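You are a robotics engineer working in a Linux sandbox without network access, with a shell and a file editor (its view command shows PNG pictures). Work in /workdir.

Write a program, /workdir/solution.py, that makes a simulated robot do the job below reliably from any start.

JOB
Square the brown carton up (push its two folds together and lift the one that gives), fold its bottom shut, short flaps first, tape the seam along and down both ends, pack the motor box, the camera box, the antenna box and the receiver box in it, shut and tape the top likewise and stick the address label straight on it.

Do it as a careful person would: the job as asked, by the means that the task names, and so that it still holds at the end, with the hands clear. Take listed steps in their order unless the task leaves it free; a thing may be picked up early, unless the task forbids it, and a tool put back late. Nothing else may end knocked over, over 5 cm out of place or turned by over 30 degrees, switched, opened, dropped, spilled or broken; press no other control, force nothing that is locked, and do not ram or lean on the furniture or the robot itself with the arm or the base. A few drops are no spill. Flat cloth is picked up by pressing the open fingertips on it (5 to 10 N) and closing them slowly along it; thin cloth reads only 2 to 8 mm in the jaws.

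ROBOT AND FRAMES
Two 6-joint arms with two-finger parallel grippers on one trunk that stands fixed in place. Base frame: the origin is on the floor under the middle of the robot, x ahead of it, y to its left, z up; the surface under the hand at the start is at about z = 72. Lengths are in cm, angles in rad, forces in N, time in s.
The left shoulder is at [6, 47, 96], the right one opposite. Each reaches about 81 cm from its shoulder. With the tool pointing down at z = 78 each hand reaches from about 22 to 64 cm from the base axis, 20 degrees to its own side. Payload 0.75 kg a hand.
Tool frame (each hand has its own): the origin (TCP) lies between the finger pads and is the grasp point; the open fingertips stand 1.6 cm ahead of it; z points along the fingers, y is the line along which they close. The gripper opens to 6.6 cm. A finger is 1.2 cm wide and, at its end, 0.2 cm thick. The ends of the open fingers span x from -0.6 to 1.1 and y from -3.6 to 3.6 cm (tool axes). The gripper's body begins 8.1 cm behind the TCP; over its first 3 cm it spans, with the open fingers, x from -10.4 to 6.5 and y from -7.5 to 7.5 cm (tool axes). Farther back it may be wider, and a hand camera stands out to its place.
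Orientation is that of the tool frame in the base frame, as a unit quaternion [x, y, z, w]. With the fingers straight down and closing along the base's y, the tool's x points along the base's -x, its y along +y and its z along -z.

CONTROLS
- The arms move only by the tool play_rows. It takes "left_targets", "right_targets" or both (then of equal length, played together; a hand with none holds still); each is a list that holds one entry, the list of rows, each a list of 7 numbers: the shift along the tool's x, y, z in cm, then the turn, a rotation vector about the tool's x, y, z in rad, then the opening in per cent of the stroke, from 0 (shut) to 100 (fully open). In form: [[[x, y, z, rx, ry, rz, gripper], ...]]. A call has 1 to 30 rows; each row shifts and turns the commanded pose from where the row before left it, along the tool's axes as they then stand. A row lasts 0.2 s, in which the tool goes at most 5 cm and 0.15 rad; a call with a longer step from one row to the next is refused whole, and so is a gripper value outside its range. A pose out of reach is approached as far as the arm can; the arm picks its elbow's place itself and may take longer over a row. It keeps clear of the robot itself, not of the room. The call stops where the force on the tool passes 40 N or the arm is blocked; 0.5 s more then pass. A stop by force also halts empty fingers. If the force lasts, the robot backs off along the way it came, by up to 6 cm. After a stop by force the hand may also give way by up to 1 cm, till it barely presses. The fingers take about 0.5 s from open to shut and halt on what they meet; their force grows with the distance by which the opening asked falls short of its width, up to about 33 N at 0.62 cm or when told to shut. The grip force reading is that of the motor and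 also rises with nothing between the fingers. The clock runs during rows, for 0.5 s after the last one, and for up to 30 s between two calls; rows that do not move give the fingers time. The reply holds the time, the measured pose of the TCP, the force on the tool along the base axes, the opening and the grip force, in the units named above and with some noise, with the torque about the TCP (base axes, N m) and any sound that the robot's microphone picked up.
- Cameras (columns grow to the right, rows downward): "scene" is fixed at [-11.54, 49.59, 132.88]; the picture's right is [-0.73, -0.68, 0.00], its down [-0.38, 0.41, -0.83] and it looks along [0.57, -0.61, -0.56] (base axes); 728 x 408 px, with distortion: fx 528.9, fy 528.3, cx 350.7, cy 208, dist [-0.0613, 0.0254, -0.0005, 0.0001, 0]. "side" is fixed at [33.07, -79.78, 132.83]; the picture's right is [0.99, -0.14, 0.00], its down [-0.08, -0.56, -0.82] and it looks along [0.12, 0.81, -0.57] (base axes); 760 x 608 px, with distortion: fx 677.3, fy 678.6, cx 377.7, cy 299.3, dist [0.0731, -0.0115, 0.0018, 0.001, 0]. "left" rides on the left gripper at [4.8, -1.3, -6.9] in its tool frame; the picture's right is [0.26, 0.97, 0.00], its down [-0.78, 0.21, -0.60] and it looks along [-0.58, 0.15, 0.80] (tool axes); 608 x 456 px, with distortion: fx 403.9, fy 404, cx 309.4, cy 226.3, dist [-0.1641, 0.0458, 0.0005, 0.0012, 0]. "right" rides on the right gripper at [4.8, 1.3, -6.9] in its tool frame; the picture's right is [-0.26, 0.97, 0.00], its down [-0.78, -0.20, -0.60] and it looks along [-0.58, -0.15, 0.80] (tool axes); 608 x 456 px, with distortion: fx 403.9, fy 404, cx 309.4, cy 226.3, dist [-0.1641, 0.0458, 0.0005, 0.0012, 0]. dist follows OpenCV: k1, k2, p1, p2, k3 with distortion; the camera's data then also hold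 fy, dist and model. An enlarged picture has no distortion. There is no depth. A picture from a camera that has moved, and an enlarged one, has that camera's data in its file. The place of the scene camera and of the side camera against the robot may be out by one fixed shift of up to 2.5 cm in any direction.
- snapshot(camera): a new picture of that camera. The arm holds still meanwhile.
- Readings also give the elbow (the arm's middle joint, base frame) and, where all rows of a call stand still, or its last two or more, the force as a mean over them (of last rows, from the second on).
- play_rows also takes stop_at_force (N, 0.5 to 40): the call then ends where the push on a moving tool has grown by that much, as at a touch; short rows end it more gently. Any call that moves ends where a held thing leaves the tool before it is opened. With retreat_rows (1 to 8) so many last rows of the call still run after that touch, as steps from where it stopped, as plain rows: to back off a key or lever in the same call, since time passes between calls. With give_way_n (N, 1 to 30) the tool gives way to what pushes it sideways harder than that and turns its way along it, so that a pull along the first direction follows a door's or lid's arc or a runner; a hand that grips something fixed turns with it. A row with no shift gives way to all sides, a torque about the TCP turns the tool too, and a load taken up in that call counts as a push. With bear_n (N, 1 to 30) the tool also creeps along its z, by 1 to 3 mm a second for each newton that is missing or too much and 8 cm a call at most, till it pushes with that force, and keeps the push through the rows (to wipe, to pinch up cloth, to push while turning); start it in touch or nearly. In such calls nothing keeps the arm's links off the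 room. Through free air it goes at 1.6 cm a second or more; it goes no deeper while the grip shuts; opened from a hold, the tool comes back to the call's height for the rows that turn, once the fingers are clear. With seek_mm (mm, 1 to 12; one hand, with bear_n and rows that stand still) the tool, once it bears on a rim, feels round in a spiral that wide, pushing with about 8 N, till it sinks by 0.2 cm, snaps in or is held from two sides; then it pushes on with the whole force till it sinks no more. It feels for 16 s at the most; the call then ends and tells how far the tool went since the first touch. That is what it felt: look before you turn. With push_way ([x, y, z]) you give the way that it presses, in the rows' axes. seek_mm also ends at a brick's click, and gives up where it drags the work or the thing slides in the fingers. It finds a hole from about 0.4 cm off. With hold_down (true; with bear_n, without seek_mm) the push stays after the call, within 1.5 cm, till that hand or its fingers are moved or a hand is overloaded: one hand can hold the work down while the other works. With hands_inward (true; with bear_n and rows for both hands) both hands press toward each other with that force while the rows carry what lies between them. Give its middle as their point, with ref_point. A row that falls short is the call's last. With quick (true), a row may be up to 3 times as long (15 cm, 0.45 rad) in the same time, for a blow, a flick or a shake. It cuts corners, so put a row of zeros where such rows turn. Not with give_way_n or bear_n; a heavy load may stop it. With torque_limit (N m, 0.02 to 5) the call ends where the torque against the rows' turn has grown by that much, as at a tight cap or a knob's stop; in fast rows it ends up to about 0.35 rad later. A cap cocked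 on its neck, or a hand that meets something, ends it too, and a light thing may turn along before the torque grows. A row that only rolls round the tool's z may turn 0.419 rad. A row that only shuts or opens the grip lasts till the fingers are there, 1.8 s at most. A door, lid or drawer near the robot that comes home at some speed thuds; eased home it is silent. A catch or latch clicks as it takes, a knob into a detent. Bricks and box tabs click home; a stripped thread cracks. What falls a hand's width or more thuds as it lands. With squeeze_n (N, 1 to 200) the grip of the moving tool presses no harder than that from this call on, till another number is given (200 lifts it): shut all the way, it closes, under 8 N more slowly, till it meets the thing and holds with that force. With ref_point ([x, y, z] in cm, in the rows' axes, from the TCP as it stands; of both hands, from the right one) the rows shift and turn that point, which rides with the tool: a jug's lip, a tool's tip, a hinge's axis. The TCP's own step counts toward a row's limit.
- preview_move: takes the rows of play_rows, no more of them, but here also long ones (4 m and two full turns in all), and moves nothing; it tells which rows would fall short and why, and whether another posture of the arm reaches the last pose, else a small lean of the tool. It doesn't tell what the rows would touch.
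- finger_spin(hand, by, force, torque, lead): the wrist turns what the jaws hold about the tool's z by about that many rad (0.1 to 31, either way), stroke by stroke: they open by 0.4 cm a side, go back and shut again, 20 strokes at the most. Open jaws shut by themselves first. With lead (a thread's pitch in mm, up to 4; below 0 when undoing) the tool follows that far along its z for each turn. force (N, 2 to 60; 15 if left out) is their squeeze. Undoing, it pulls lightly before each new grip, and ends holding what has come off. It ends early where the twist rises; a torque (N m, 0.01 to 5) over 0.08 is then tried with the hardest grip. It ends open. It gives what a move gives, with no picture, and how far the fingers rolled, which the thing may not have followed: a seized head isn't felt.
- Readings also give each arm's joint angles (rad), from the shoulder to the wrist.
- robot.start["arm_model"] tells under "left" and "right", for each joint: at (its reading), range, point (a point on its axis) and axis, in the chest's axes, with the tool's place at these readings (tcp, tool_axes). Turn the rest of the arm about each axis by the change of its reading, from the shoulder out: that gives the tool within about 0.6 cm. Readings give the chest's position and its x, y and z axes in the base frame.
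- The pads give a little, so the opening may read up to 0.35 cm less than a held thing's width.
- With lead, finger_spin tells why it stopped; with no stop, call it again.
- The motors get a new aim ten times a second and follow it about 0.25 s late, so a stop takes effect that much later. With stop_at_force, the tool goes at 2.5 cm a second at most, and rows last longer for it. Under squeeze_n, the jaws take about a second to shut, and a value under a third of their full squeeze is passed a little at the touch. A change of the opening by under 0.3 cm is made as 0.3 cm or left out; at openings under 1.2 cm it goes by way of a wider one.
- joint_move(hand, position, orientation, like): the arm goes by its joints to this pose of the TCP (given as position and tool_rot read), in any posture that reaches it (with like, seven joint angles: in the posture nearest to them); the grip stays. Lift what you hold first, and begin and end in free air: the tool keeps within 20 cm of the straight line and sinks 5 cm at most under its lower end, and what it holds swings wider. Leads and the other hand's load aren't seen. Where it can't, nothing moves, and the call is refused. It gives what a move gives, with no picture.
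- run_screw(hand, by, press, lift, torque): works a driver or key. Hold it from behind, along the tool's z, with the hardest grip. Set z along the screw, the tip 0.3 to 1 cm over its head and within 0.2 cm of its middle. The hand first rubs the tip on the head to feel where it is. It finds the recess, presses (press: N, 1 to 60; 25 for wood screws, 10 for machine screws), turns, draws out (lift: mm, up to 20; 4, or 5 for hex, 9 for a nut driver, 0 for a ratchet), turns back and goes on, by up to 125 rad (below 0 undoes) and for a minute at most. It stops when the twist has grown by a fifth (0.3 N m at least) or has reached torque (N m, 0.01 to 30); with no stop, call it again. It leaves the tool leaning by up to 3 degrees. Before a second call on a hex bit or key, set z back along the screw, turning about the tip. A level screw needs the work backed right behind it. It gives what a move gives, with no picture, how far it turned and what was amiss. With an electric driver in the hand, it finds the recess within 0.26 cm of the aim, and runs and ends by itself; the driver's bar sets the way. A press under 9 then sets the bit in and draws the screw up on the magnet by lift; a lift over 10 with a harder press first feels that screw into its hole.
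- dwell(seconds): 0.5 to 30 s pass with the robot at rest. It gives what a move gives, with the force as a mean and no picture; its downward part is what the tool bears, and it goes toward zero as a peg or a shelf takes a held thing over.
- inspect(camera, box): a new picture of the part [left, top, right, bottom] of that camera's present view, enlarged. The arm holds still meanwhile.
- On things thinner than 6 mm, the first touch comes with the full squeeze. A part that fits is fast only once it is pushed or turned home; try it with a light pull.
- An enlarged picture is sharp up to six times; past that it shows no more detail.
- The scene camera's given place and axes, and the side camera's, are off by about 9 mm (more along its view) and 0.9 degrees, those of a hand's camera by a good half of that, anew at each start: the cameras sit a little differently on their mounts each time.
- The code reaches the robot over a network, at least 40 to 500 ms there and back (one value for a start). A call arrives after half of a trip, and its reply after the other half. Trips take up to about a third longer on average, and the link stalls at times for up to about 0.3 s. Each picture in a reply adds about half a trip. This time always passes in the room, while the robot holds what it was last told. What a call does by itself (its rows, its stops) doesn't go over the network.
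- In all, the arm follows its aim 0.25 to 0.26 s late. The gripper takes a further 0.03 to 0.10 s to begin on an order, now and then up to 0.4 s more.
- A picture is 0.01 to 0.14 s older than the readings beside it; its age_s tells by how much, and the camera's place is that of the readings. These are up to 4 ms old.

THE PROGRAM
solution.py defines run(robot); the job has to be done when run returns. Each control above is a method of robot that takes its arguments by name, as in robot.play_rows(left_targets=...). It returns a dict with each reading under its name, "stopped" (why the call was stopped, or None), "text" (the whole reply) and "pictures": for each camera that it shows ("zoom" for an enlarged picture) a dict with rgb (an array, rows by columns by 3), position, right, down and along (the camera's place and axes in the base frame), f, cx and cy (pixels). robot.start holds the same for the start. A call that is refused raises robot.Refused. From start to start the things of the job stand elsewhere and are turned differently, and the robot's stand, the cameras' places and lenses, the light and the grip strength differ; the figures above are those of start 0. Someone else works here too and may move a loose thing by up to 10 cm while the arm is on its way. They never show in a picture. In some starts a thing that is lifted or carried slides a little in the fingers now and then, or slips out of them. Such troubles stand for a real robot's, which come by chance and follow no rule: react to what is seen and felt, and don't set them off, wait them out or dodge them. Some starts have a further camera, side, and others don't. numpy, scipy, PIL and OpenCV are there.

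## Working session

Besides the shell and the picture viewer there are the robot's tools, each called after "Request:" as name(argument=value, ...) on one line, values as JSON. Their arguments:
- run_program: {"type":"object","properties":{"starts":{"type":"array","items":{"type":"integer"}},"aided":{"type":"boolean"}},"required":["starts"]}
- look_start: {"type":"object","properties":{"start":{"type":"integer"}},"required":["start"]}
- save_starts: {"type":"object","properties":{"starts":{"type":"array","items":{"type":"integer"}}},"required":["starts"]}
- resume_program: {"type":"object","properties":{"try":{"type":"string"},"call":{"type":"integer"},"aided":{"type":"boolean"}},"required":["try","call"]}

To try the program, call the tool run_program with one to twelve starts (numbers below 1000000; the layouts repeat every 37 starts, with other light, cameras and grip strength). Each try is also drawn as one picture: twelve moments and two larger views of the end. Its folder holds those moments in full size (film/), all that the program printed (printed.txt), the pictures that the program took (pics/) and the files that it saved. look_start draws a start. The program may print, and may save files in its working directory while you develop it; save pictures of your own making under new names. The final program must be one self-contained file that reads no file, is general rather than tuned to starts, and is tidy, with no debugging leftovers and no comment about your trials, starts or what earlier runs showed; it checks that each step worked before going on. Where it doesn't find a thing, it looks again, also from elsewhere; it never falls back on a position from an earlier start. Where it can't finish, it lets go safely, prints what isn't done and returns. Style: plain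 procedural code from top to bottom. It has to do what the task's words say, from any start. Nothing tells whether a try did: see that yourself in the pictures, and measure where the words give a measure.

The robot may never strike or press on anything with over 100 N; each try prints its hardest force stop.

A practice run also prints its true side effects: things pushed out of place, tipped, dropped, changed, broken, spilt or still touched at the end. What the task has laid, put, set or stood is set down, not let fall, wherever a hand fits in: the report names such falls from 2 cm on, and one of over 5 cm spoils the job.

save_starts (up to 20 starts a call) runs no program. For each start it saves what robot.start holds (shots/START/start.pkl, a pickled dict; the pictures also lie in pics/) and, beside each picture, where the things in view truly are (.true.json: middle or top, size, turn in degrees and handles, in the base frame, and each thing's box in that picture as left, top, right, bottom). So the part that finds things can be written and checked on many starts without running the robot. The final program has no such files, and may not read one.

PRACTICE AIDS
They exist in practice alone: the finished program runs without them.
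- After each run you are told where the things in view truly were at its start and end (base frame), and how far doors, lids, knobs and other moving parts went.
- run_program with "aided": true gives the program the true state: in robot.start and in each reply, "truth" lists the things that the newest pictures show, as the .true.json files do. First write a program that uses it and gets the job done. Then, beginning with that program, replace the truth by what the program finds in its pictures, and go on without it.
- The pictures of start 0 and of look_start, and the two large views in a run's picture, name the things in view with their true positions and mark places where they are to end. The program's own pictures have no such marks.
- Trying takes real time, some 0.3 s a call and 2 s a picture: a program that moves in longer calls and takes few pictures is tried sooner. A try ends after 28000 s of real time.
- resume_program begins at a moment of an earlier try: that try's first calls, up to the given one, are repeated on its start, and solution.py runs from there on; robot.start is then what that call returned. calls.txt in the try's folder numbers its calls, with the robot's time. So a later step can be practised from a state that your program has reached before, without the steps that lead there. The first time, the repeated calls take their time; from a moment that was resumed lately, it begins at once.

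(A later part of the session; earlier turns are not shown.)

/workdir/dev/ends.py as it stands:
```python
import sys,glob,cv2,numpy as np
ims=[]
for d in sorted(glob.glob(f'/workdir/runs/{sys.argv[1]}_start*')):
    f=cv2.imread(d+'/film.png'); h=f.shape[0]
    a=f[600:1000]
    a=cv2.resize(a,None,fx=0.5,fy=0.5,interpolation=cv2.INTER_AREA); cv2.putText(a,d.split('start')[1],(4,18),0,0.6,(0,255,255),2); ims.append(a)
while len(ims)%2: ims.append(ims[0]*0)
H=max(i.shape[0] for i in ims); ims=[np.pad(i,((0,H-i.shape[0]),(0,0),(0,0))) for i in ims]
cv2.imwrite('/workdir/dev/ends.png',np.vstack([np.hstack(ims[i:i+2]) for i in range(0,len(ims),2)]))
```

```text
truly, at the start (base frame, cm): brown carton middle [47.7, -22.1, 72.2], turned -74.0 degrees; motor box middle [38.9, 16.5, 74.0], turned -135.0 degrees; brown carton inside top [43.4, -23.3, 79.8], turned -74.0 degrees; camera box middle [31.6, 5.7, 73.8], turned 177.0 degrees; antenna box middle [41.6, 6.0, 73.4], turned 28.0 degrees; receiver box middle [39.6, -3.4, 73.2], turned 149.0 degrees; address label middle [61.7, 8.8, 79.5], turned -66.0 degrees; brown carton back bottom flap middle [43.3, -38.9, 73.1], turned to 0.0 degrees (shut 90.0, open 0.0); brown carton back wall middle [51.8, -36.5, 73.1], turned to 178.0 degrees (shut 90.0, open 0.0); brown carton front bottom flap middle [39.1, -24.5, 72.2], turned to 0.0 degrees (shut 90.0, open 0.0); brown carton left bottom flap middle [38.5, -21.0, 72.8], turned to 0.0 degrees (shut 90.0, open 0.0); brown carton left wall middle [46.7, -18.7, 72.8], turned to 2.0 degrees (shut 90.0, open 0.0); brown carton right bottom flap middle [44.7, -42.2, 72.4], turned to -0.0 degrees (shut 90.0, open 0.0); brown carton right wall middle [52.8, -39.8, 72.4], turned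 to 2.0 degrees (shut 90.0, open 0.0); brown carton back top flap middle [60.4, -34.0, 73.1], turned to 0.0 degrees (shut 90.0, open 0.0); brown carton front top flap middle [56.2, -19.6, 72.2], turned to 0.0 degrees (shut 90.0, open 0.0)
truly, at the end (base frame, cm): brown carton middle [47.2, -15.2, 77.2], turned -87.0 degrees; motor box middle [42.8, -13.4, 74.6], turned 89.0 degrees; brown carton inside top [39.5, -15.6, 72.8], turned -87.0 degrees; camera box middle [35.8, -14.3, 74.4], turned 92.0 degrees; antenna box middle [43.6, -21.7, 74.1], turned 93.0 degrees; receiver box middle [36.6, -21.0, 73.9], turned -88.0 degrees; address label middle [36.0, -14.9, 82.5], turned -177.0 degrees; brown carton right top flap middle [39.8, -23.0, 81.8], turned to 91.0 degrees (shut 90.0, open 0.0); brown carton right wall middle [40.1, -26.8, 77.2], turned to 89.1 degrees (shut 90.0, open 0.0); brown carton back top flap middle [35.6, -16.0, 82.3], turned to 90.4 degrees (shut 90.0, open 0.0); brown carton front top flap middle [43.3, -15.4, 82.3], turned to 90.3 degrees (shut 90.0, open 0.0); brown carton back wall middle [31.8, -16.2, 77.2], turned to 90.9 degrees (shut 90.0, open 0.0); brown carton left top flap middle [39.2, -8.3, 81.7], turned to 92.9 degrees (shut 90.0, open 0.0); brown carton back bottom flap middle [35.6, -16.0, 72.2], turned to 90.0 degrees (shut 90.0, open 0.0); brown carton front bottom flap middle [43.3, -15.4, 72.2], turned to 90.0 degrees (shut 90.0, open 0.0); red tape gun middle [56.6, -57.3, 74.9], turned -6.0 degrees
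truly, parts that move: brown carton back bottom flap turns from 90 (shut) to 0 (open) degrees: 0 at the start, 0 to 90.6 on the way, 90 at the end; brown carton back wall turns from 90 (shut) to 0 (open) degrees: 178 at the start, 45 to 178 on the way, 90.9 at the end; brown carton front bottom flap turns from 90 (shut) to 0 (open) degrees: 0 at the start, 0 to 90.6 on the way, 90 at the end; brown carton left bottom flap turns from 90 (shut) to 0 (open) degrees: 0 at the start, 0 to 172 on the way, 89.7 at the end; brown carton left wall turns from 90 (shut) to 0 (open) degrees: 2 at the start, 2 to 135 on the way, 89.1 at the end; brown carton right bottom flap turns from 90 (shut) to 0 (open) degrees: -0 at the start, -0 to 172 on the way, 89.7 at the end; brown carton right wall turns from 90 (shut) to 0 (open) degrees: 2 at the start, 2 to 135 on the way, 89.1 at the end; brown carton back top flap turns from 90 (shut) to 0 (open) degrees: 0 at the start, -71.1 to 90.5 on the way, 90.4 at the end
pack box: something is in the way of the receiver box

start 1045: the program ran to its end; ended at 1400 s after 623 calls; force stops 0; side effects: none; picture: runs/157_start1045/film.png
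truly, at the start (base frame, cm): brown carton middle [34.1, -11.4, 72.2], turned -73.0 degrees; motor box middle [30.7, 24.1, 74.0], turned 43.0 degrees; brown carton inside top [29.8, -12.7, 79.8], turned -73.0 degrees; camera box middle [50.5, 6.1, 73.8], turned -89.0 degrees; antenna box middle [29.5, 13.4, 73.4], turned -95.0 degrees; receiver box middle [37.3, 12.8, 73.2], turned -108.0 degrees; address label middle [56.6, 19.2, 79.5], turned -91.0 degrees; brown carton left wall middle [33.1, -8.0, 72.8], turned to 2.0 degrees (shut 90.0, open 0.0); brown carton left bottom flap middle [25.0, -10.4, 72.8], turned to 0.0 degrees (shut 90.0, open 0.0); brown carton front bottom flap middle [25.6, -13.9, 72.2], turned to 0.0 degrees (shut 90.0, open 0.0); brown carton back wall middle [38.4, -25.8, 73.1], turned to 178.0 degrees (shut 90.0, open 0.0); brown carton left top flap middle [41.3, -5.6, 72.8], turned to 0.0 degrees (shut 90.0, open 0.0); brown carton front top flap middle [42.6, -8.9, 72.2], turned to 0.0 degrees (shut 90.0, open 0.0); brown carton back bottom flap middle [29.9, -28.3, 73.1], turned to 0.0 degrees (shut 90.0, open 0.0); brown carton back top flap middle [46.9, -23.2, 73.1], turned to 0.0 degrees (shut 90.0, open 0.0); brown carton right wall middle [39.4, -29.1, 72.4], turned to 2.0 degrees (shut 90.0, open 0.0)
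truly, at the end (base frame, cm): brown carton middle [47.8, -11.8, 77.2], turned -87.0 degrees; motor box middle [43.2, -10.0, 74.6], turned -177.0 degrees; brown carton inside top [40.1, -12.2, 72.8], turned -87.0 degrees; camera box middle [36.4, -11.0, 74.4], turned 94.0 degrees; antenna box middle [43.6, -17.6, 74.1], turned -88.0 degrees; receiver box middle [37.6, -17.6, 73.9], turned -87.0 degrees; address label middle [36.2, -12.2, 82.5], turned -177.0 degrees; brown carton right top flap middle [40.5, -19.7, 81.9], turned to 90.6 degrees (shut 90.0, open 0.0); brown carton right wall middle [40.7, -23.5, 77.2], turned to 89.0 degrees (shut 90.0, open 0.0); brown carton back top flap middle [36.3, -12.7, 82.3], turned to 90.4 degrees (shut 90.0, open 0.0); brown carton front top flap middle [44.0, -12.0, 82.3], turned to 90.3 degrees (shut 90.0, open 0.0); brown carton back wall middle [32.5, -12.9, 77.2], turned to 91.0 degrees (shut 90.0, open 0.0); red tape gun middle [56.7, -48.5, 74.9], turned -19.0 degrees; brown carton left top flap middle [39.8, -5.0, 81.7], turned to 93.0 degrees (shut 90.0, open 0.0); brown carton back bottom flap middle [36.3, -12.7, 72.2], turned to 90.0 degrees (shut 90.0, open 0.0)
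truly, parts that move: brown carton left wall turns from 90 (shut) to 0 (open) degrees: 2 at the start, 2 to 135 on the way, 89 at the end; brown carton left bottom flap turns from 90 (shut) to 0 (open) degrees: 0 at the start, 0 to 172 on the way, 89.7 at the end; brown carton front bottom flap turns from 90 (shut) to 0 (open) degrees: 0 at the start, 0 to 90.5 on the way, 90 at the end; brown carton back wall turns from 90 (shut) to 0 (open) degrees: 178 at the start, 45 to 178 on the way, 91 at the end; brown carton left top flap turns from 90 (shut) to 0 (open) degrees: 0 at the start, 0 to 172 on the way, 93 at the end; brown carton front top flap turns from 90 (shut) to 0 (open) degrees: 0 at the start, -67.3 to 90.5 on the way, 90.3 at the end; brown carton back bottom flap turns from 90 (shut) to 0 (open) degrees: 0 at the start, 0 to 90.5 on the way, 90 at the end; brown carton back top flap turns from 90 (shut) to 0 (open) degrees: 0 at the start, -67.4 to 90.4 on the way, 90.4 at the end

start 1046: the program ran to its end; ended at 1411 s after 668 calls; force stops 0; side effects: none; picture: runs/157_start1046/film.png
truly, at the start (base frame, cm): brown carton middle [41.5, -11.5, 72.2], turned -90.0 degrees; motor box middle [38.3, 17.5, 74.0], turned -150.0 degrees; brown carton inside top [37.0, -11.5, 79.8], turned -90.0 degrees; camera box middle [29.3, 5.0, 73.8], turned 141.0 degrees; antenna box middle [51.8, 4.8, 73.4], turned -86.0 degrees; receiver box middle [39.1, 6.4, 73.2], turned 167.0 degrees; address label middle [51.8, 17.0, 79.5], turned -90.0 degrees; brown carton left bottom flap middle [33.0, -8.0, 72.8], turned to 0.0 degrees (shut 90.0, open 0.0); brown carton front bottom flap middle [32.6, -11.5, 72.2], turned to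 0.0 degrees (shut 90.0, open 0.0); brown carton left wall middle [41.5, -8.0, 72.8], turned to 2.0 degrees (shut 90.0, open 0.0); label feeder middle [55.6, 17.0, 75.7], turned -90.0 degrees; brown carton back bottom flap middle [32.6, -26.5, 73.1], turned to 0.0 degrees (shut 90.0, open 0.0); brown carton back wall middle [41.5, -26.5, 73.1], turned to 178.0 degrees (shut 90.0, open 0.0); brown carton right bottom flap middle [33.0, -30.0, 72.4], turned to -0.0 degrees (shut 90.0, open 0.0); brown carton left top flap middle [50.0, -8.0, 72.8], turned to 0.0 degrees (shut 90.0, open 0.0); brown carton right wall middle [41.5, -30.0, 72.4], turned to 2.0 degrees (shut 90.0, open 0.0)
truly, at the end (base frame, cm): brown carton middle [45.5, -12.9, 77.2], turned -87.0 degrees; motor box middle [41.5, -10.9, 74.6], turned 94.0 degrees; brown carton inside top [37.9, -13.3, 72.8], turned -87.0 degrees; camera box middle [34.5, -12.0, 74.4], turned 93.0 degrees; antenna box middle [42.1, -18.7, 74.1], turned 92.0 degrees; receiver box middle [36.0, -18.5, 73.9], turned -88.0 degrees; address label middle [34.1, -13.4, 82.5], turned -178.0 degrees; brown carton right top flap middle [38.2, -20.8, 81.9], turned to 90.0 degrees (shut 90.0, open 0.0); brown carton right wall middle [38.5, -24.6, 77.2], turned to 89.0 degrees (shut 90.0, open 0.0); brown carton back top flap middle [34.0, -13.8, 82.3], turned to 90.3 degrees (shut 90.0, open 0.0); red tape gun middle [45.2, -52.0, 74.9], turned 6.0 degrees; brown carton front top flap middle [41.7, -13.1, 82.3], turned to 90.3 degrees (shut 90.0, open 0.0); brown carton back wall middle [30.2, -14.0, 77.2], turned to 91.0 degrees (shut 90.0, open 0.0); brown carton left top flap middle [37.5, -6.1, 81.7], turned to 93.0 degrees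 (shut 90.0, open 0.0); brown carton back bottom flap middle [34.0, -13.8, 72.2], turned to 90.0 degrees (shut 90.0, open 0.0); label feeder middle [55.6, 17.0, 75.7], turned -90.0 degrees
truly, parts that move: brown carton left bottom flap turns from 90 (shut) to 0 (open) degrees: 0 at the start, 0 to 172 on the way, 89.7 at the end; brown carton front bottom flap turns from 90 (shut) to 0 (open) degrees: 0 at the start, -1.5 to 90.5 on the way, 90 at the end; brown carton left wall turns from 90 (shut) to 0 (open) degrees: 2 at the start, 2 to 135 on the way, 89 at the end; brown carton back bottom flap turns from 90 (shut) to 0 (open) degrees: 0 at the start, -1.5 to 90.5 on the way, 90 at the end; brown carton back wall turns from 90 (shut) to 0 (open) degrees: 178 at the start, 45 to 178 on the way, 91 at the end; brown carton right bottom flap turns from 90 (shut) to 0 (open) degrees: -0 at the start, -0 to 172 on the way, 89.7 at the end; brown carton left top flap turns from 90 (shut) to 0 (open) degrees: 0 at the start, 0 to 172 on the way, 93 at the end; brown carton right wall turns from 90 (shut) to 0 (open) degrees: 2 at the start, 2 to 135 on the way, 89 at the end

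start 1047: the program ran to its end; ended at 1674 s after 720 calls; force stops 0; side effects: none; picture: runs/157_start1047/film.png
truly, at the start (base frame, cm): brown carton middle [40.4, -14.9, 72.2], turned -78.0 degrees; motor box middle [29.4, 2.7, 74.0], turned 117.0 degrees; brown carton inside top [36.0, -15.8, 79.8], turned -78.0 degrees; camera box middle [43.8, 14.9, 73.8], turned -172.0 degrees; antenna box middle [42.1, 7.1, 73.4], turned 12.0 degrees; receiver box middle [40.8, 0.7, 73.2], turned 2.0 degrees; address label middle [55.0, 7.9, 79.5], turned -91.0 degrees; brown carton left bottom flap middle [31.4, -13.2, 72.8], turned to 0.0 degrees (shut 90.0, open 0.0); brown carton front bottom flap middle [31.7, -16.7, 72.2], turned to 0.0 degrees (shut 90.0, open 0.0); brown carton left wall middle [39.7, -11.5, 72.8], turned to 2.0 degrees (shut 90.0, open 0.0); brown carton back bottom flap middle [34.8, -31.4, 73.1], turned to 0.0 degrees (shut 90.0, open 0.0); brown carton back wall middle [43.5, -29.6, 73.1], turned to 178.0 degrees (shut 90.0, open 0.0); brown carton left top flap middle [48.0, -9.7, 72.8], turned to 0.0 degrees (shut 90.0, open 0.0); brown carton front top flap middle [49.1, -13.1, 72.2], turned to 0.0 degrees (shut 90.0, open 0.0); brown carton right bottom flap middle [35.9, -34.8, 72.4], turned to -0.0 degrees (shut 90.0, open 0.0); brown carton right wall middle [44.2, -33.0, 72.4], turned to 2.0 degrees (shut 90.0, open 0.0)
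truly, at the end (base frame, cm): brown carton middle [46.0, -9.1, 77.2], turned -90.0 degrees; motor box middle [41.7, -8.0, 74.5], turned -89.0 degrees; brown carton inside top [38.3, -9.2, 72.8], turned -90.0 degrees; camera box middle [34.3, -8.4, 74.3], turned 92.0 degrees; antenna box middle [42.5, -15.3, 74.1], turned 92.0 degrees; receiver box middle [35.5, -14.6, 73.9], turned 89.0 degrees; address label middle [34.7, -8.9, 82.5], turned 180.0 degrees; brown carton right top flap middle [38.3, -16.6, 81.9], turned to 90.9 degrees (shut 90.0, open 0.0); brown carton right wall middle [38.3, -20.4, 77.2], turned to 89.3 degrees (shut 90.0, open 0.0); brown carton back top flap middle [34.4, -9.4, 82.3], turned to 90.4 degrees (shut 90.0, open 0.0); red tape gun middle [42.2, -60.3, 74.9], turned 9.0 degrees; brown carton front top flap middle [42.1, -9.2, 82.3], turned to 90.3 degrees (shut 90.0, open 0.0); brown carton back wall middle [30.6, -9.4, 77.2], turned to 90.7 degrees (shut 90.0, open 0.0)
truly, parts that move: brown carton left bottom flap turns from 90 (shut) to 0 (open) degrees: 0 at the start, 0 to 172 on the way, 89.7 at the end; brown carton front bottom flap turns from 90 (shut) to 0 (open) degrees: 0 at the start, 0 to 90.6 on the way, 90 at the end; brown carton left wall turns from 90 (shut) to 0 (open) degrees: 2 at the start, 2 to 135 on the way, 89.3 at the end; brown carton back bottom flap turns from 90 (shut) to 0 (open) degrees: 0 at the start, 0 to 90.7 on the way, 90 at the end; brown carton back wall turns from 90 (shut) to 0 (open) degrees: 178 at the start, 45 to 178 on the way, 90.7 at the end; brown carton left top flap turns from 90 (shut) to 0 (open) degrees: 0 at the start, 0 to 172 on the way, 94.6 at the end; brown carton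 front top flap turns from 90 (shut) to 0 (open) degrees: 0 at the start, -67.8 to 90.6 on the way, 90.3 at the end; brown carton right bottom flap turns from 90 (shut) to 0 (open) degrees: -0 at the start, -0 to 172 on the way, 89.7 at the end
open up: the carton is not to be seen
pack box: something is in the way of the antenna box

start 1048: the program ran to its end; ended at 1421 s after 668 calls; force stops 0; side effects: none; picture: runs/157_start1048/film.png
truly, at the start (base frame, cm): brown carton middle [35.9, -13.1, 72.2], turned -72.0 degrees; motor box middle [34.5, 12.3, 74.0], turned 95.0 degrees; brown carton inside top [31.6, -14.6, 79.8], turned -72.0 degrees; camera box middle [26.0, 11.1, 73.8], turned -5.0 degrees; antenna box middle [25.3, 20.1, 73.4], turned 32.0 degrees; receiver box middle [52.6, 0.0, 73.2], turned -90.0 degrees; address label middle [50.2, 18.5, 79.5], turned -88.0 degrees; brown carton back wall middle [40.6, -27.4, 73.1], turned to 178.0 degrees (shut 90.0, open 0.0); brown carton back top flap middle [49.0, -24.5, 73.1], turned to 0.0 degrees (shut 90.0, open 0.0); brown carton back bottom flap middle [32.2, -30.2, 73.1], turned to 0.0 degrees (shut 90.0, open 0.0); brown carton front top flap middle [44.3, -10.3, 72.2], turned to 0.0 degrees (shut 90.0, open 0.0); brown carton left wall middle [34.7, -9.8, 72.8], turned to 2.0 degrees (shut 90.0, open 0.0); brown carton left top flap middle [42.8, -7.1, 72.8], turned to 0.0 degrees (shut 90.0, open 0.0); brown carton front bottom flap middle [27.4, -16.0, 72.2], turned to 0.0 degrees (shut 90.0, open 0.0); brown carton left bottom flap middle [26.7, -12.5, 72.8], turned to 0.0 degrees (shut 90.0, open 0.0); red tape gun middle [44.2, -49.8, 74.9], turned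 -7.0 degrees
truly, at the end (base frame, cm): brown carton middle [45.3, -13.9, 77.2], turned -87.0 degrees; motor box middle [41.1, -12.2, 74.6], turned -93.0 degrees; brown carton inside top [37.7, -14.3, 72.8], turned -87.0 degrees; camera box middle [33.9, -12.7, 74.4], turned -90.0 degrees; antenna box middle [41.4, -20.2, 74.1], turned 90.0 degrees; receiver box middle [34.7, -20.2, 73.9], turned 90.0 degrees; address label middle [34.2, -14.1, 82.5], turned -177.0 degrees; brown carton right top flap middle [38.0, -21.7, 81.8], turned to 92.2 degrees (shut 90.0, open 0.0); brown carton right wall middle [38.2, -25.5, 77.2], turned to 89.2 degrees (shut 90.0, open 0.0); brown carton back top flap middle [33.8, -14.6, 82.3], turned to 90.5 degrees (shut 90.0, open 0.0); brown carton front top flap middle [41.5, -14.1, 82.3], turned to 90.4 degrees (shut 90.0, open 0.0); red tape gun middle [45.7, -49.5, 74.9], turned -7.0 degrees; brown carton back wall middle [30.0, -14.8, 77.2], turned to 90.8 degrees (shut 90.0, open 0.0); brown carton left top flap middle [37.3, -7.0, 81.6], turned to 94.5 degrees (shut 90.0, open 0.0); label feeder middle [54.0, 18.6, 75.7], turned -88.0 degrees; brown carton back bottom flap middle [33.8, -14.6, 72.2], turned to 90.0 degrees (shut 90.0, open 0.0)
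truly, parts that move: brown carton back wall turns from 90 (shut) to 0 (open) degrees: 178 at the start, 45 to 178 on the way, 90.8 at the end; brown carton back top flap turns from 90 (shut) to 0 (open) degrees: 0 at the start, -66.3 to 90.5 on the way, 90.5 at the end; brown carton back bottom flap turns from 90 (shut) to 0 (open) degrees: 0 at the start, 0 to 90.7 on the way, 90 at the end; brown carton front top flap turns from 90 (shut) to 0 (open) degrees: 0 at the start, -63.8 to 90.6 on the way, 90.4 at the end; brown carton left wall turns from 90 (shut) to 0 (open) degrees: 2 at the start, 2 to 135 on the way, 89.2 at the end; brown carton left top flap turns from 90 (shut) to 0 (open) degrees: 0 at the start, 0 to 172 on the way, 94.5 at the end; brown carton front bottom flap turns from 90 (shut) to 0 (open) degrees: 0 at the start, 0 to 90.6 on the way, 90 at the end; brown carton left bottom flap turns from 90 (shut) to 0 (open) degrees: 0 at the start, 0 to 172 on the way, 89.7 at the end
park box: the motor box is no longer where it was

start 1051: the program ran to its end; ended at 1765 s after 806 calls; force stops 0; side effects: none; picture: runs/157_start1051/film.png
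truly, at the start (base frame, cm): brown carton middle [35.8, 0.8, 72.2], turned -95.0 degrees; motor box middle [36.9, 27.8, 74.0], turned 86.0 degrees; brown carton inside top [31.4, 1.2, 79.8], turned -95.0 degrees; camera box middle [30.9, 19.1, 73.8], turned 2.0 degrees; antenna box middle [40.5, 18.8, 73.4], turned -23.0 degrees; receiver box middle [58.2, 4.4, 73.2], turned 113.0 degrees; address label middle [54.5, 17.0, 79.5], turned -81.0 degrees; brown carton back wall middle [34.5, -14.1, 73.1], turned to 178.0 degrees (shut 90.0, open 0.0); brown carton back bottom flap middle [25.7, -13.3, 73.1], turned to 0.0 degrees (shut 90.0, open 0.0); brown carton right wall middle [34.2, -17.6, 72.4], turned to 2.0 degrees (shut 90.0, open 0.0); brown carton back top flap middle [43.4, -14.8, 73.1], turned to 0.0 degrees (shut 90.0, open 0.0); brown carton left wall middle [36.1, 4.3, 72.8], turned to 2.0 degrees (shut 90.0, open 0.0); brown carton front bottom flap middle [27.0, 1.6, 72.2], turned to 0.0 degrees (shut 90.0, open 0.0); brown carton right bottom flap middle [25.8, -16.9, 72.4], turned to -0.0 degrees (shut 90.0, open 0.0); brown carton left bottom flap middle [27.7, 5.1, 72.8], turned to 0.0 degrees (shut 90.0, open 0.0); brown carton right top flap middle [42.7, -18.3, 72.4], turned to -0.0 degrees (shut 90.0, open 0.0)
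truly, at the end (base frame, cm): brown carton middle [45.0, -10.3, 77.2], turned -88.0 degrees; motor box middle [40.6, -8.6, 74.6], turned -91.0 degrees; brown carton inside top [37.3, -10.6, 72.8], turned -88.0 degrees; camera box middle [33.7, -9.6, 74.3], turned -88.0 degrees; antenna box middle [40.9, -16.1, 74.1], turned 91.0 degrees; receiver box middle [34.5, -16.1, 73.9], turned 91.0 degrees; address label middle [33.6, -10.4, 82.5], turned -178.0 degrees; brown carton right top flap middle [37.5, -18.1, 81.8], turned to 91.9 degrees (shut 90.0, open 0.0); brown carton right wall middle [37.7, -21.9, 77.2], turned to 88.9 degrees (shut 90.0, open 0.0); red tape gun middle [47.0, -42.7, 74.9], turned -15.0 degrees; brown carton back top flap middle [33.5, -11.0, 82.3], turned to 90.4 degrees (shut 90.0, open 0.0); brown carton front top flap middle [41.2, -10.4, 82.3], turned to 90.4 degrees (shut 90.0, open 0.0); brown carton back wall middle [29.7, -11.2, 77.2], turned to 91.1 degrees (shut 90.0, open 0.0); label feeder middle [58.3, 17.6, 75.7], turned -81.0 degrees
truly, parts that move: brown carton back wall turns from 90 (shut) to 0 (open) degrees: 178 at the start, 45 to 178 on the way, 91.1 at the end; brown carton back bottom flap turns from 90 (shut) to 0 (open) degrees: 0 at the start, 0 to 90.6 on the way, 90 at the end; brown carton right wall turns from 90 (shut) to 0 (open) degrees: 2 at the start, 2 to 135 on the way, 88.9 at the end; brown carton back top flap turns from 90 (shut) to 0 (open) degrees: 0 at the start, -67.8 to 90.6 on the way, 90.4 at the end; brown carton left wall turns from 90 (shut) to 0 (open) degrees: 2 at the start, 2 to 135 on the way, 88.9 at the end; brown carton front bottom flap turns from 90 (shut) to 0 (open) degrees: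 0 at the start, 0 to 90.5 on the way, 90 at the end; brown carton right bottom flap turns from 90 (shut) to 0 (open) degrees: -0 at the start, -0 to 172 on the way, 89.7 at the end; brown carton left bottom flap turns from 90 (shut) to 0 (open) degrees: 0 at the start, 0 to 172 on the way, 89.7 at the end
pack box: something is in the way of the receiver box
tape half: the tape does not run along the seam and down the end
tape half: the tape does not run along the seam and down the end
```

```bash
cd /workdir; cmp solution.py bak/final_157.py && echo same; timeout 120 python3 dev/tabs.py 157; timeout 60 python3 dev/ends.py 157; cat dev/tabs.py | head -40; ls -la dev/tabs.png dev/ends.png; grep -h . runs/157_start*/printed.txt | sort | uniq -c
```

```text
same
import sys,glob,cv2,json,numpy as np
rows=[]
for d in sorted(glob.glob(f'/workdir/runs/{sys.argv[1]}_start*')):
    if len(sys.argv)>2 and d.split('start')[1] not in sys.argv[2:]: continue
    fs=sorted(glob.glob(d+'/pics/*.png'),key=lambda f:int(f.split('/')[-1].split('_')[0])); ims=[]
    n=[int(f.split('/')[-1].split('_')[0]) for f in fs]
    for i,f in enumerate(fs):
        if i<3 or 'right' not in f: continue
        j=json.load(open(f[:-3]+'json'))
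        alone=not(i+1<len(fs) and n[i+1]==n[i]+1) and n[i-1]!=n[i]-1
        if alone and j['along'][1]>0.45 and j['position'][1]<-25 and j['position'][2]>100 and n[i]-n[i-1]>=19 and 'right' in fs[i-1]:
            im=cv2.imread(f); R=np.array([j['right'],j['down'],j['along']]); pos=np.array(j['position'])
            K=np.array([[j['f'],0,j['cx']],[0,j['fy'],j['cy']],[0,0,1]]); im=cv2.undistort(im,K,np.array(j['dist'],float))
            sight=R.T@np.linalg.solve(K,[330,150,1.]); sight/=np.linalg.norm(sight)
            # virtual upright camera
            hsv=cv2.cvtColor(cv2.GaussianBlur(im,(0,0),1.5),cv2.COLOR_BGR2HSV); m=((hsv[...,0]>6)&(hsv[...,0]<24)&(hsv[...,1]>0.84*np.percentile(hsv[40:260,200:430,1],98))).astype(np.uint8); m[300:]=0; m[:,:130]=0; m[:,500:]=0
            c,l,st,_=cv2.connectedComponentsWithStats(cv2.erode(m,None)); k=1+st[1:,4].argmax(); ys,xs=np.nonzero(l==k)
            rays=R.T@np.linalg.solve(K,np.vstack([xs,ys,xs*0+1.])); rays/=np.linalg.norm(rays,axis=0)
            z=rays[:,np.argsort(rays[2])[:max(20,len(xs)//20)]].mean(1); z/=np.linalg.norm(z); x=np.cross(z,[0,0,1]); x/=np.linalg.norm(x); V=np.array([x,np.cross(z,x),z])
            K2=np.array([[380,0,80],[0,520,70],[0,0,1]]); H=K2@V@R.T@np.linalg.inv(K)
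            im=cv2.warpPerspective(im,H,(160,170),flags=cv2.INTER_CUBIC); im=np.clip(im*(150/np.percentile(im[...,2],60)),0,255).astype(np.uint8)
            cv2.putText(im,d.split('start')[1]+' '+str(n[i]),(2,12),0,0.4,(255,255,255),1); ims.append(im)
    rows+=ims
rows+=[rows[0]*0]*(-len(rows)%8)
cv2.imwrite('/workdir/dev/tabs.png',np.vstack([np.hstack(rows[i:i+8]) for i in range(0,len(rows),8)]))
-rw-r--r-- 1 agent agent 1880487 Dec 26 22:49 dev/ends.png
-rw-r--r-- 1 agent agent 1682613 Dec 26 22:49 dev/tabs.png
      1 open up: the carton is not to be seen
      1 pack box: something is in the way of the antenna box
      2 pack box: something is in the way of the receiver box
      1 park box: the motor box is no longer where it was
      1 tape half: stopped in row 6 (right hand): the held thing left the tool; the commanded pose is now the measured one
      1 tape half: stopped in row 8 (right hand): the held thing left the tool; the commanded pose is now the measured one
      2 tape half: the tape does not run along the seam and down the end
```

View /workdir/dev/tabs.png

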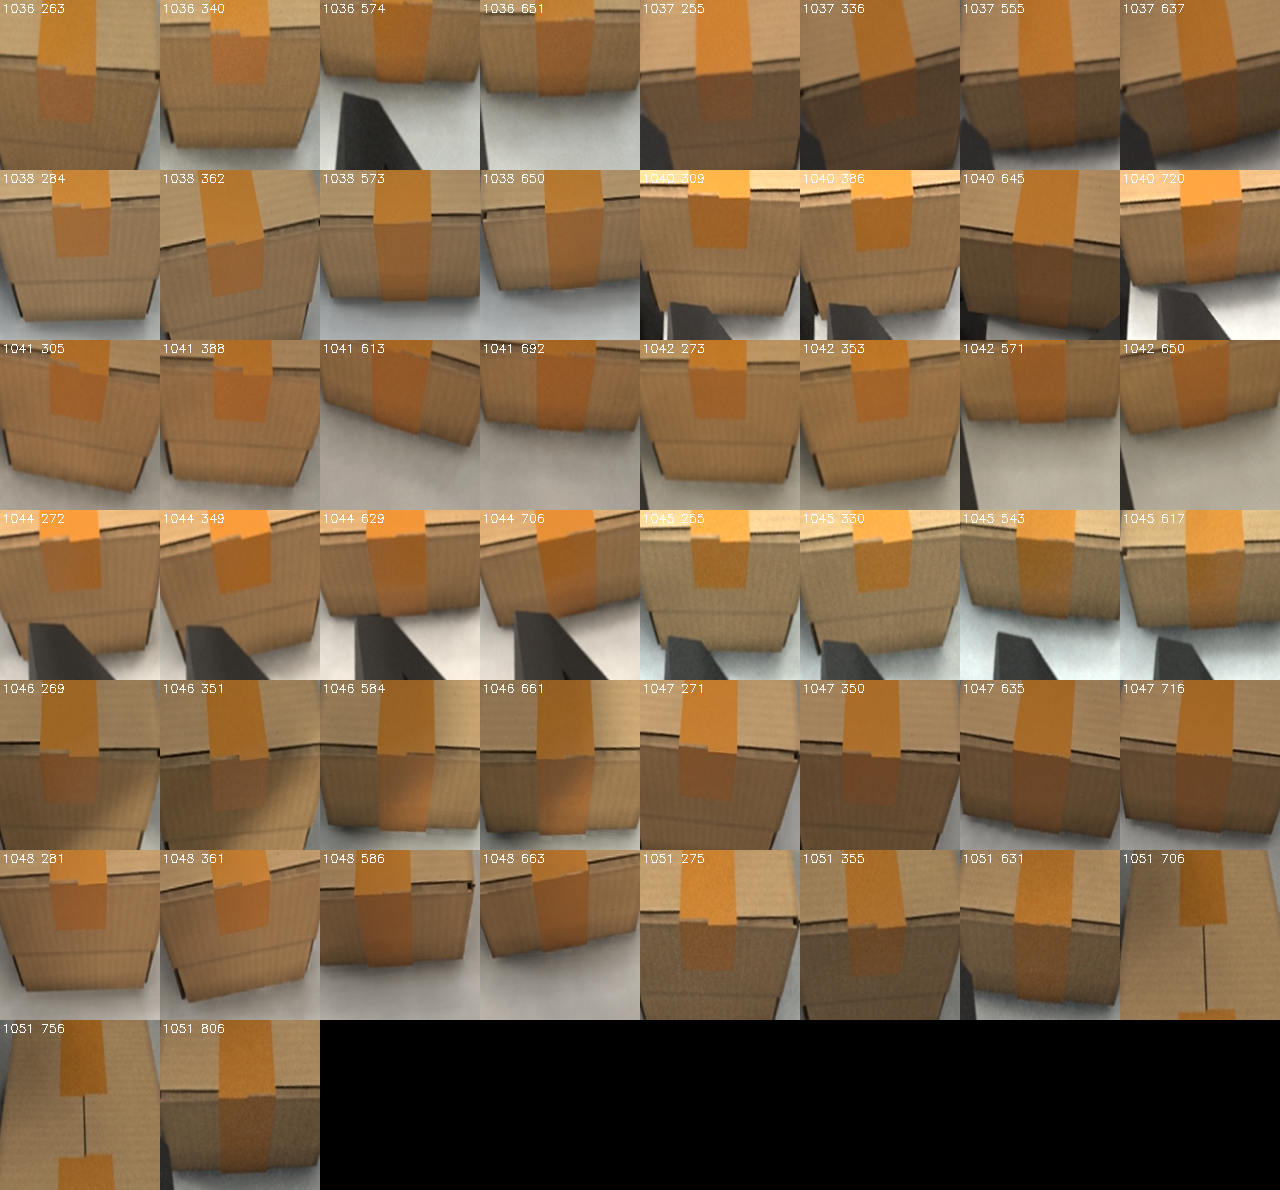

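View /workdir/runs/157_start1041/film.png

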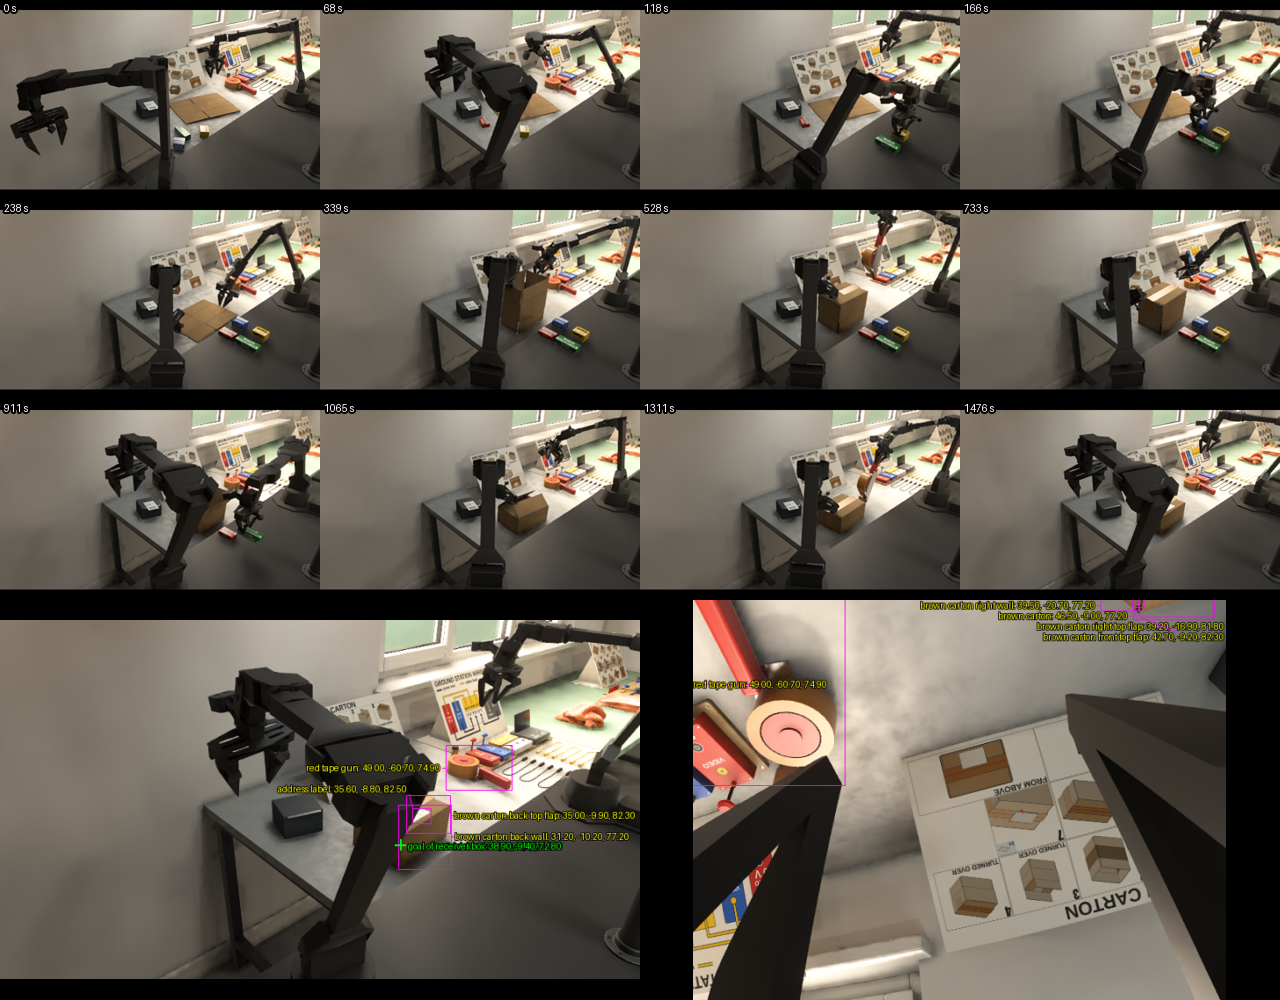

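```bash
cd /workdir; python3 - <<'E'
import glob,cv2,numpy as np
def pics(s): return sorted(glob.glob(f'runs/157_start{s}/pics/*.png'),key=lambda f:int(f.split('/')[-1].split('_')[0]))
n=lambda f:int(f.split('/')[-1].split('_')[0])
a=[f for f in pics(1041) if 470<=n(f)<=545][-9:]; b=[f for f in pics(1051) if n(f)>=795][:3]
ims=[]
for f in a+b:
    im=cv2.resize(cv2.imread(f),(320,240),interpolation=cv2.INTER_AREA); cv2.putText(im,f.split('start')[1][:4]+' '+f.split('/')[-1],(3,14),0,0.45,(0,255,255),1); ims.append(im)
ims+=[ims[0]*0]*(-len(ims)%4)
cv2.imwrite('dev/o.png',np.vstack([np.hstack(ims[i:i+4]) for i in range(0,len(ims),4)]))
E
```

```text
(no output)
```

View /workdir/dev/o.png

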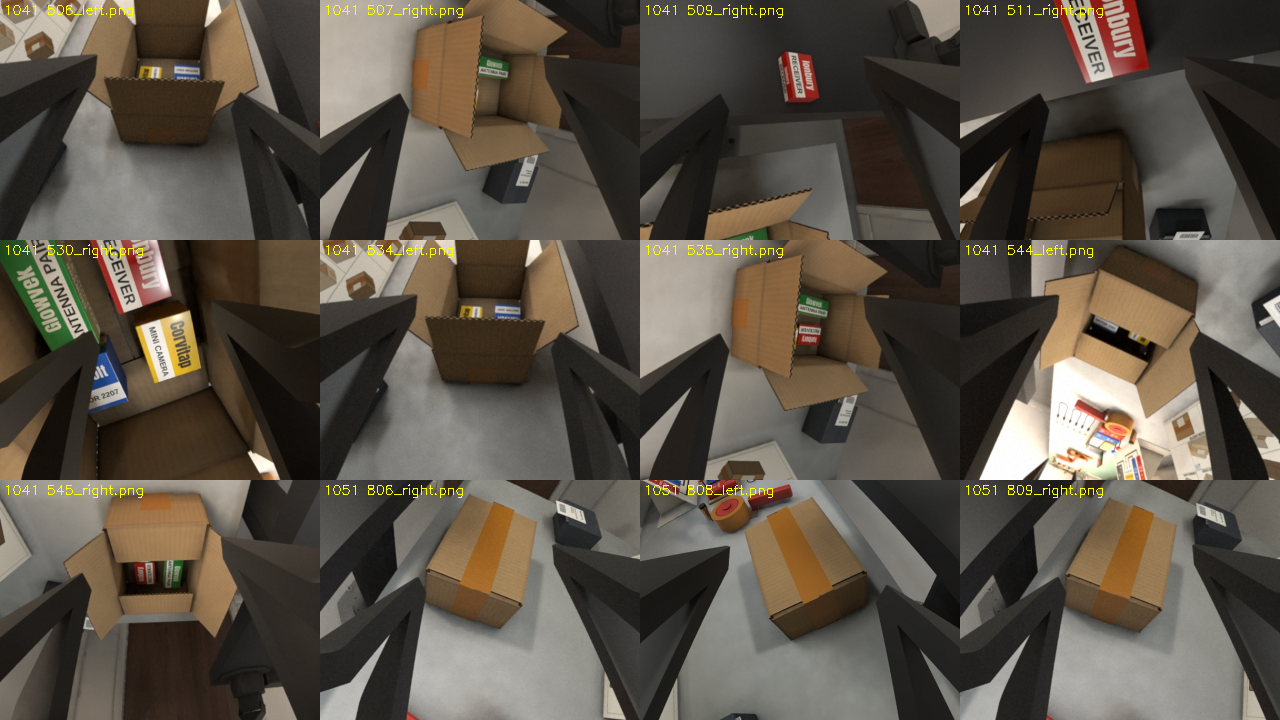

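View /workdir/dev/ends.png

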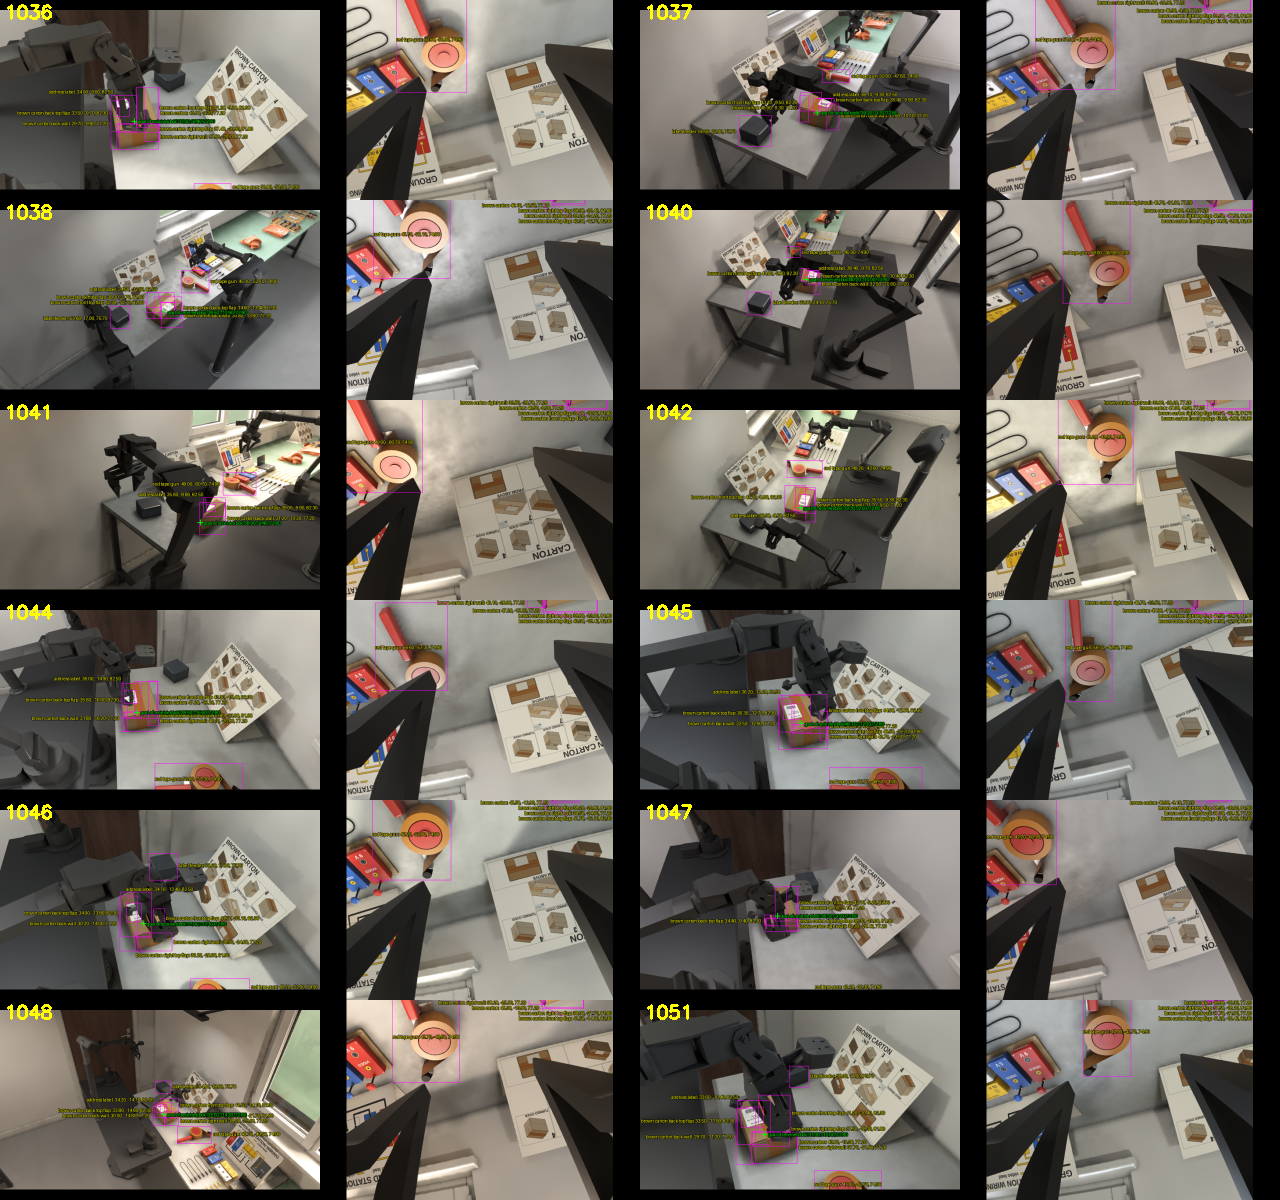

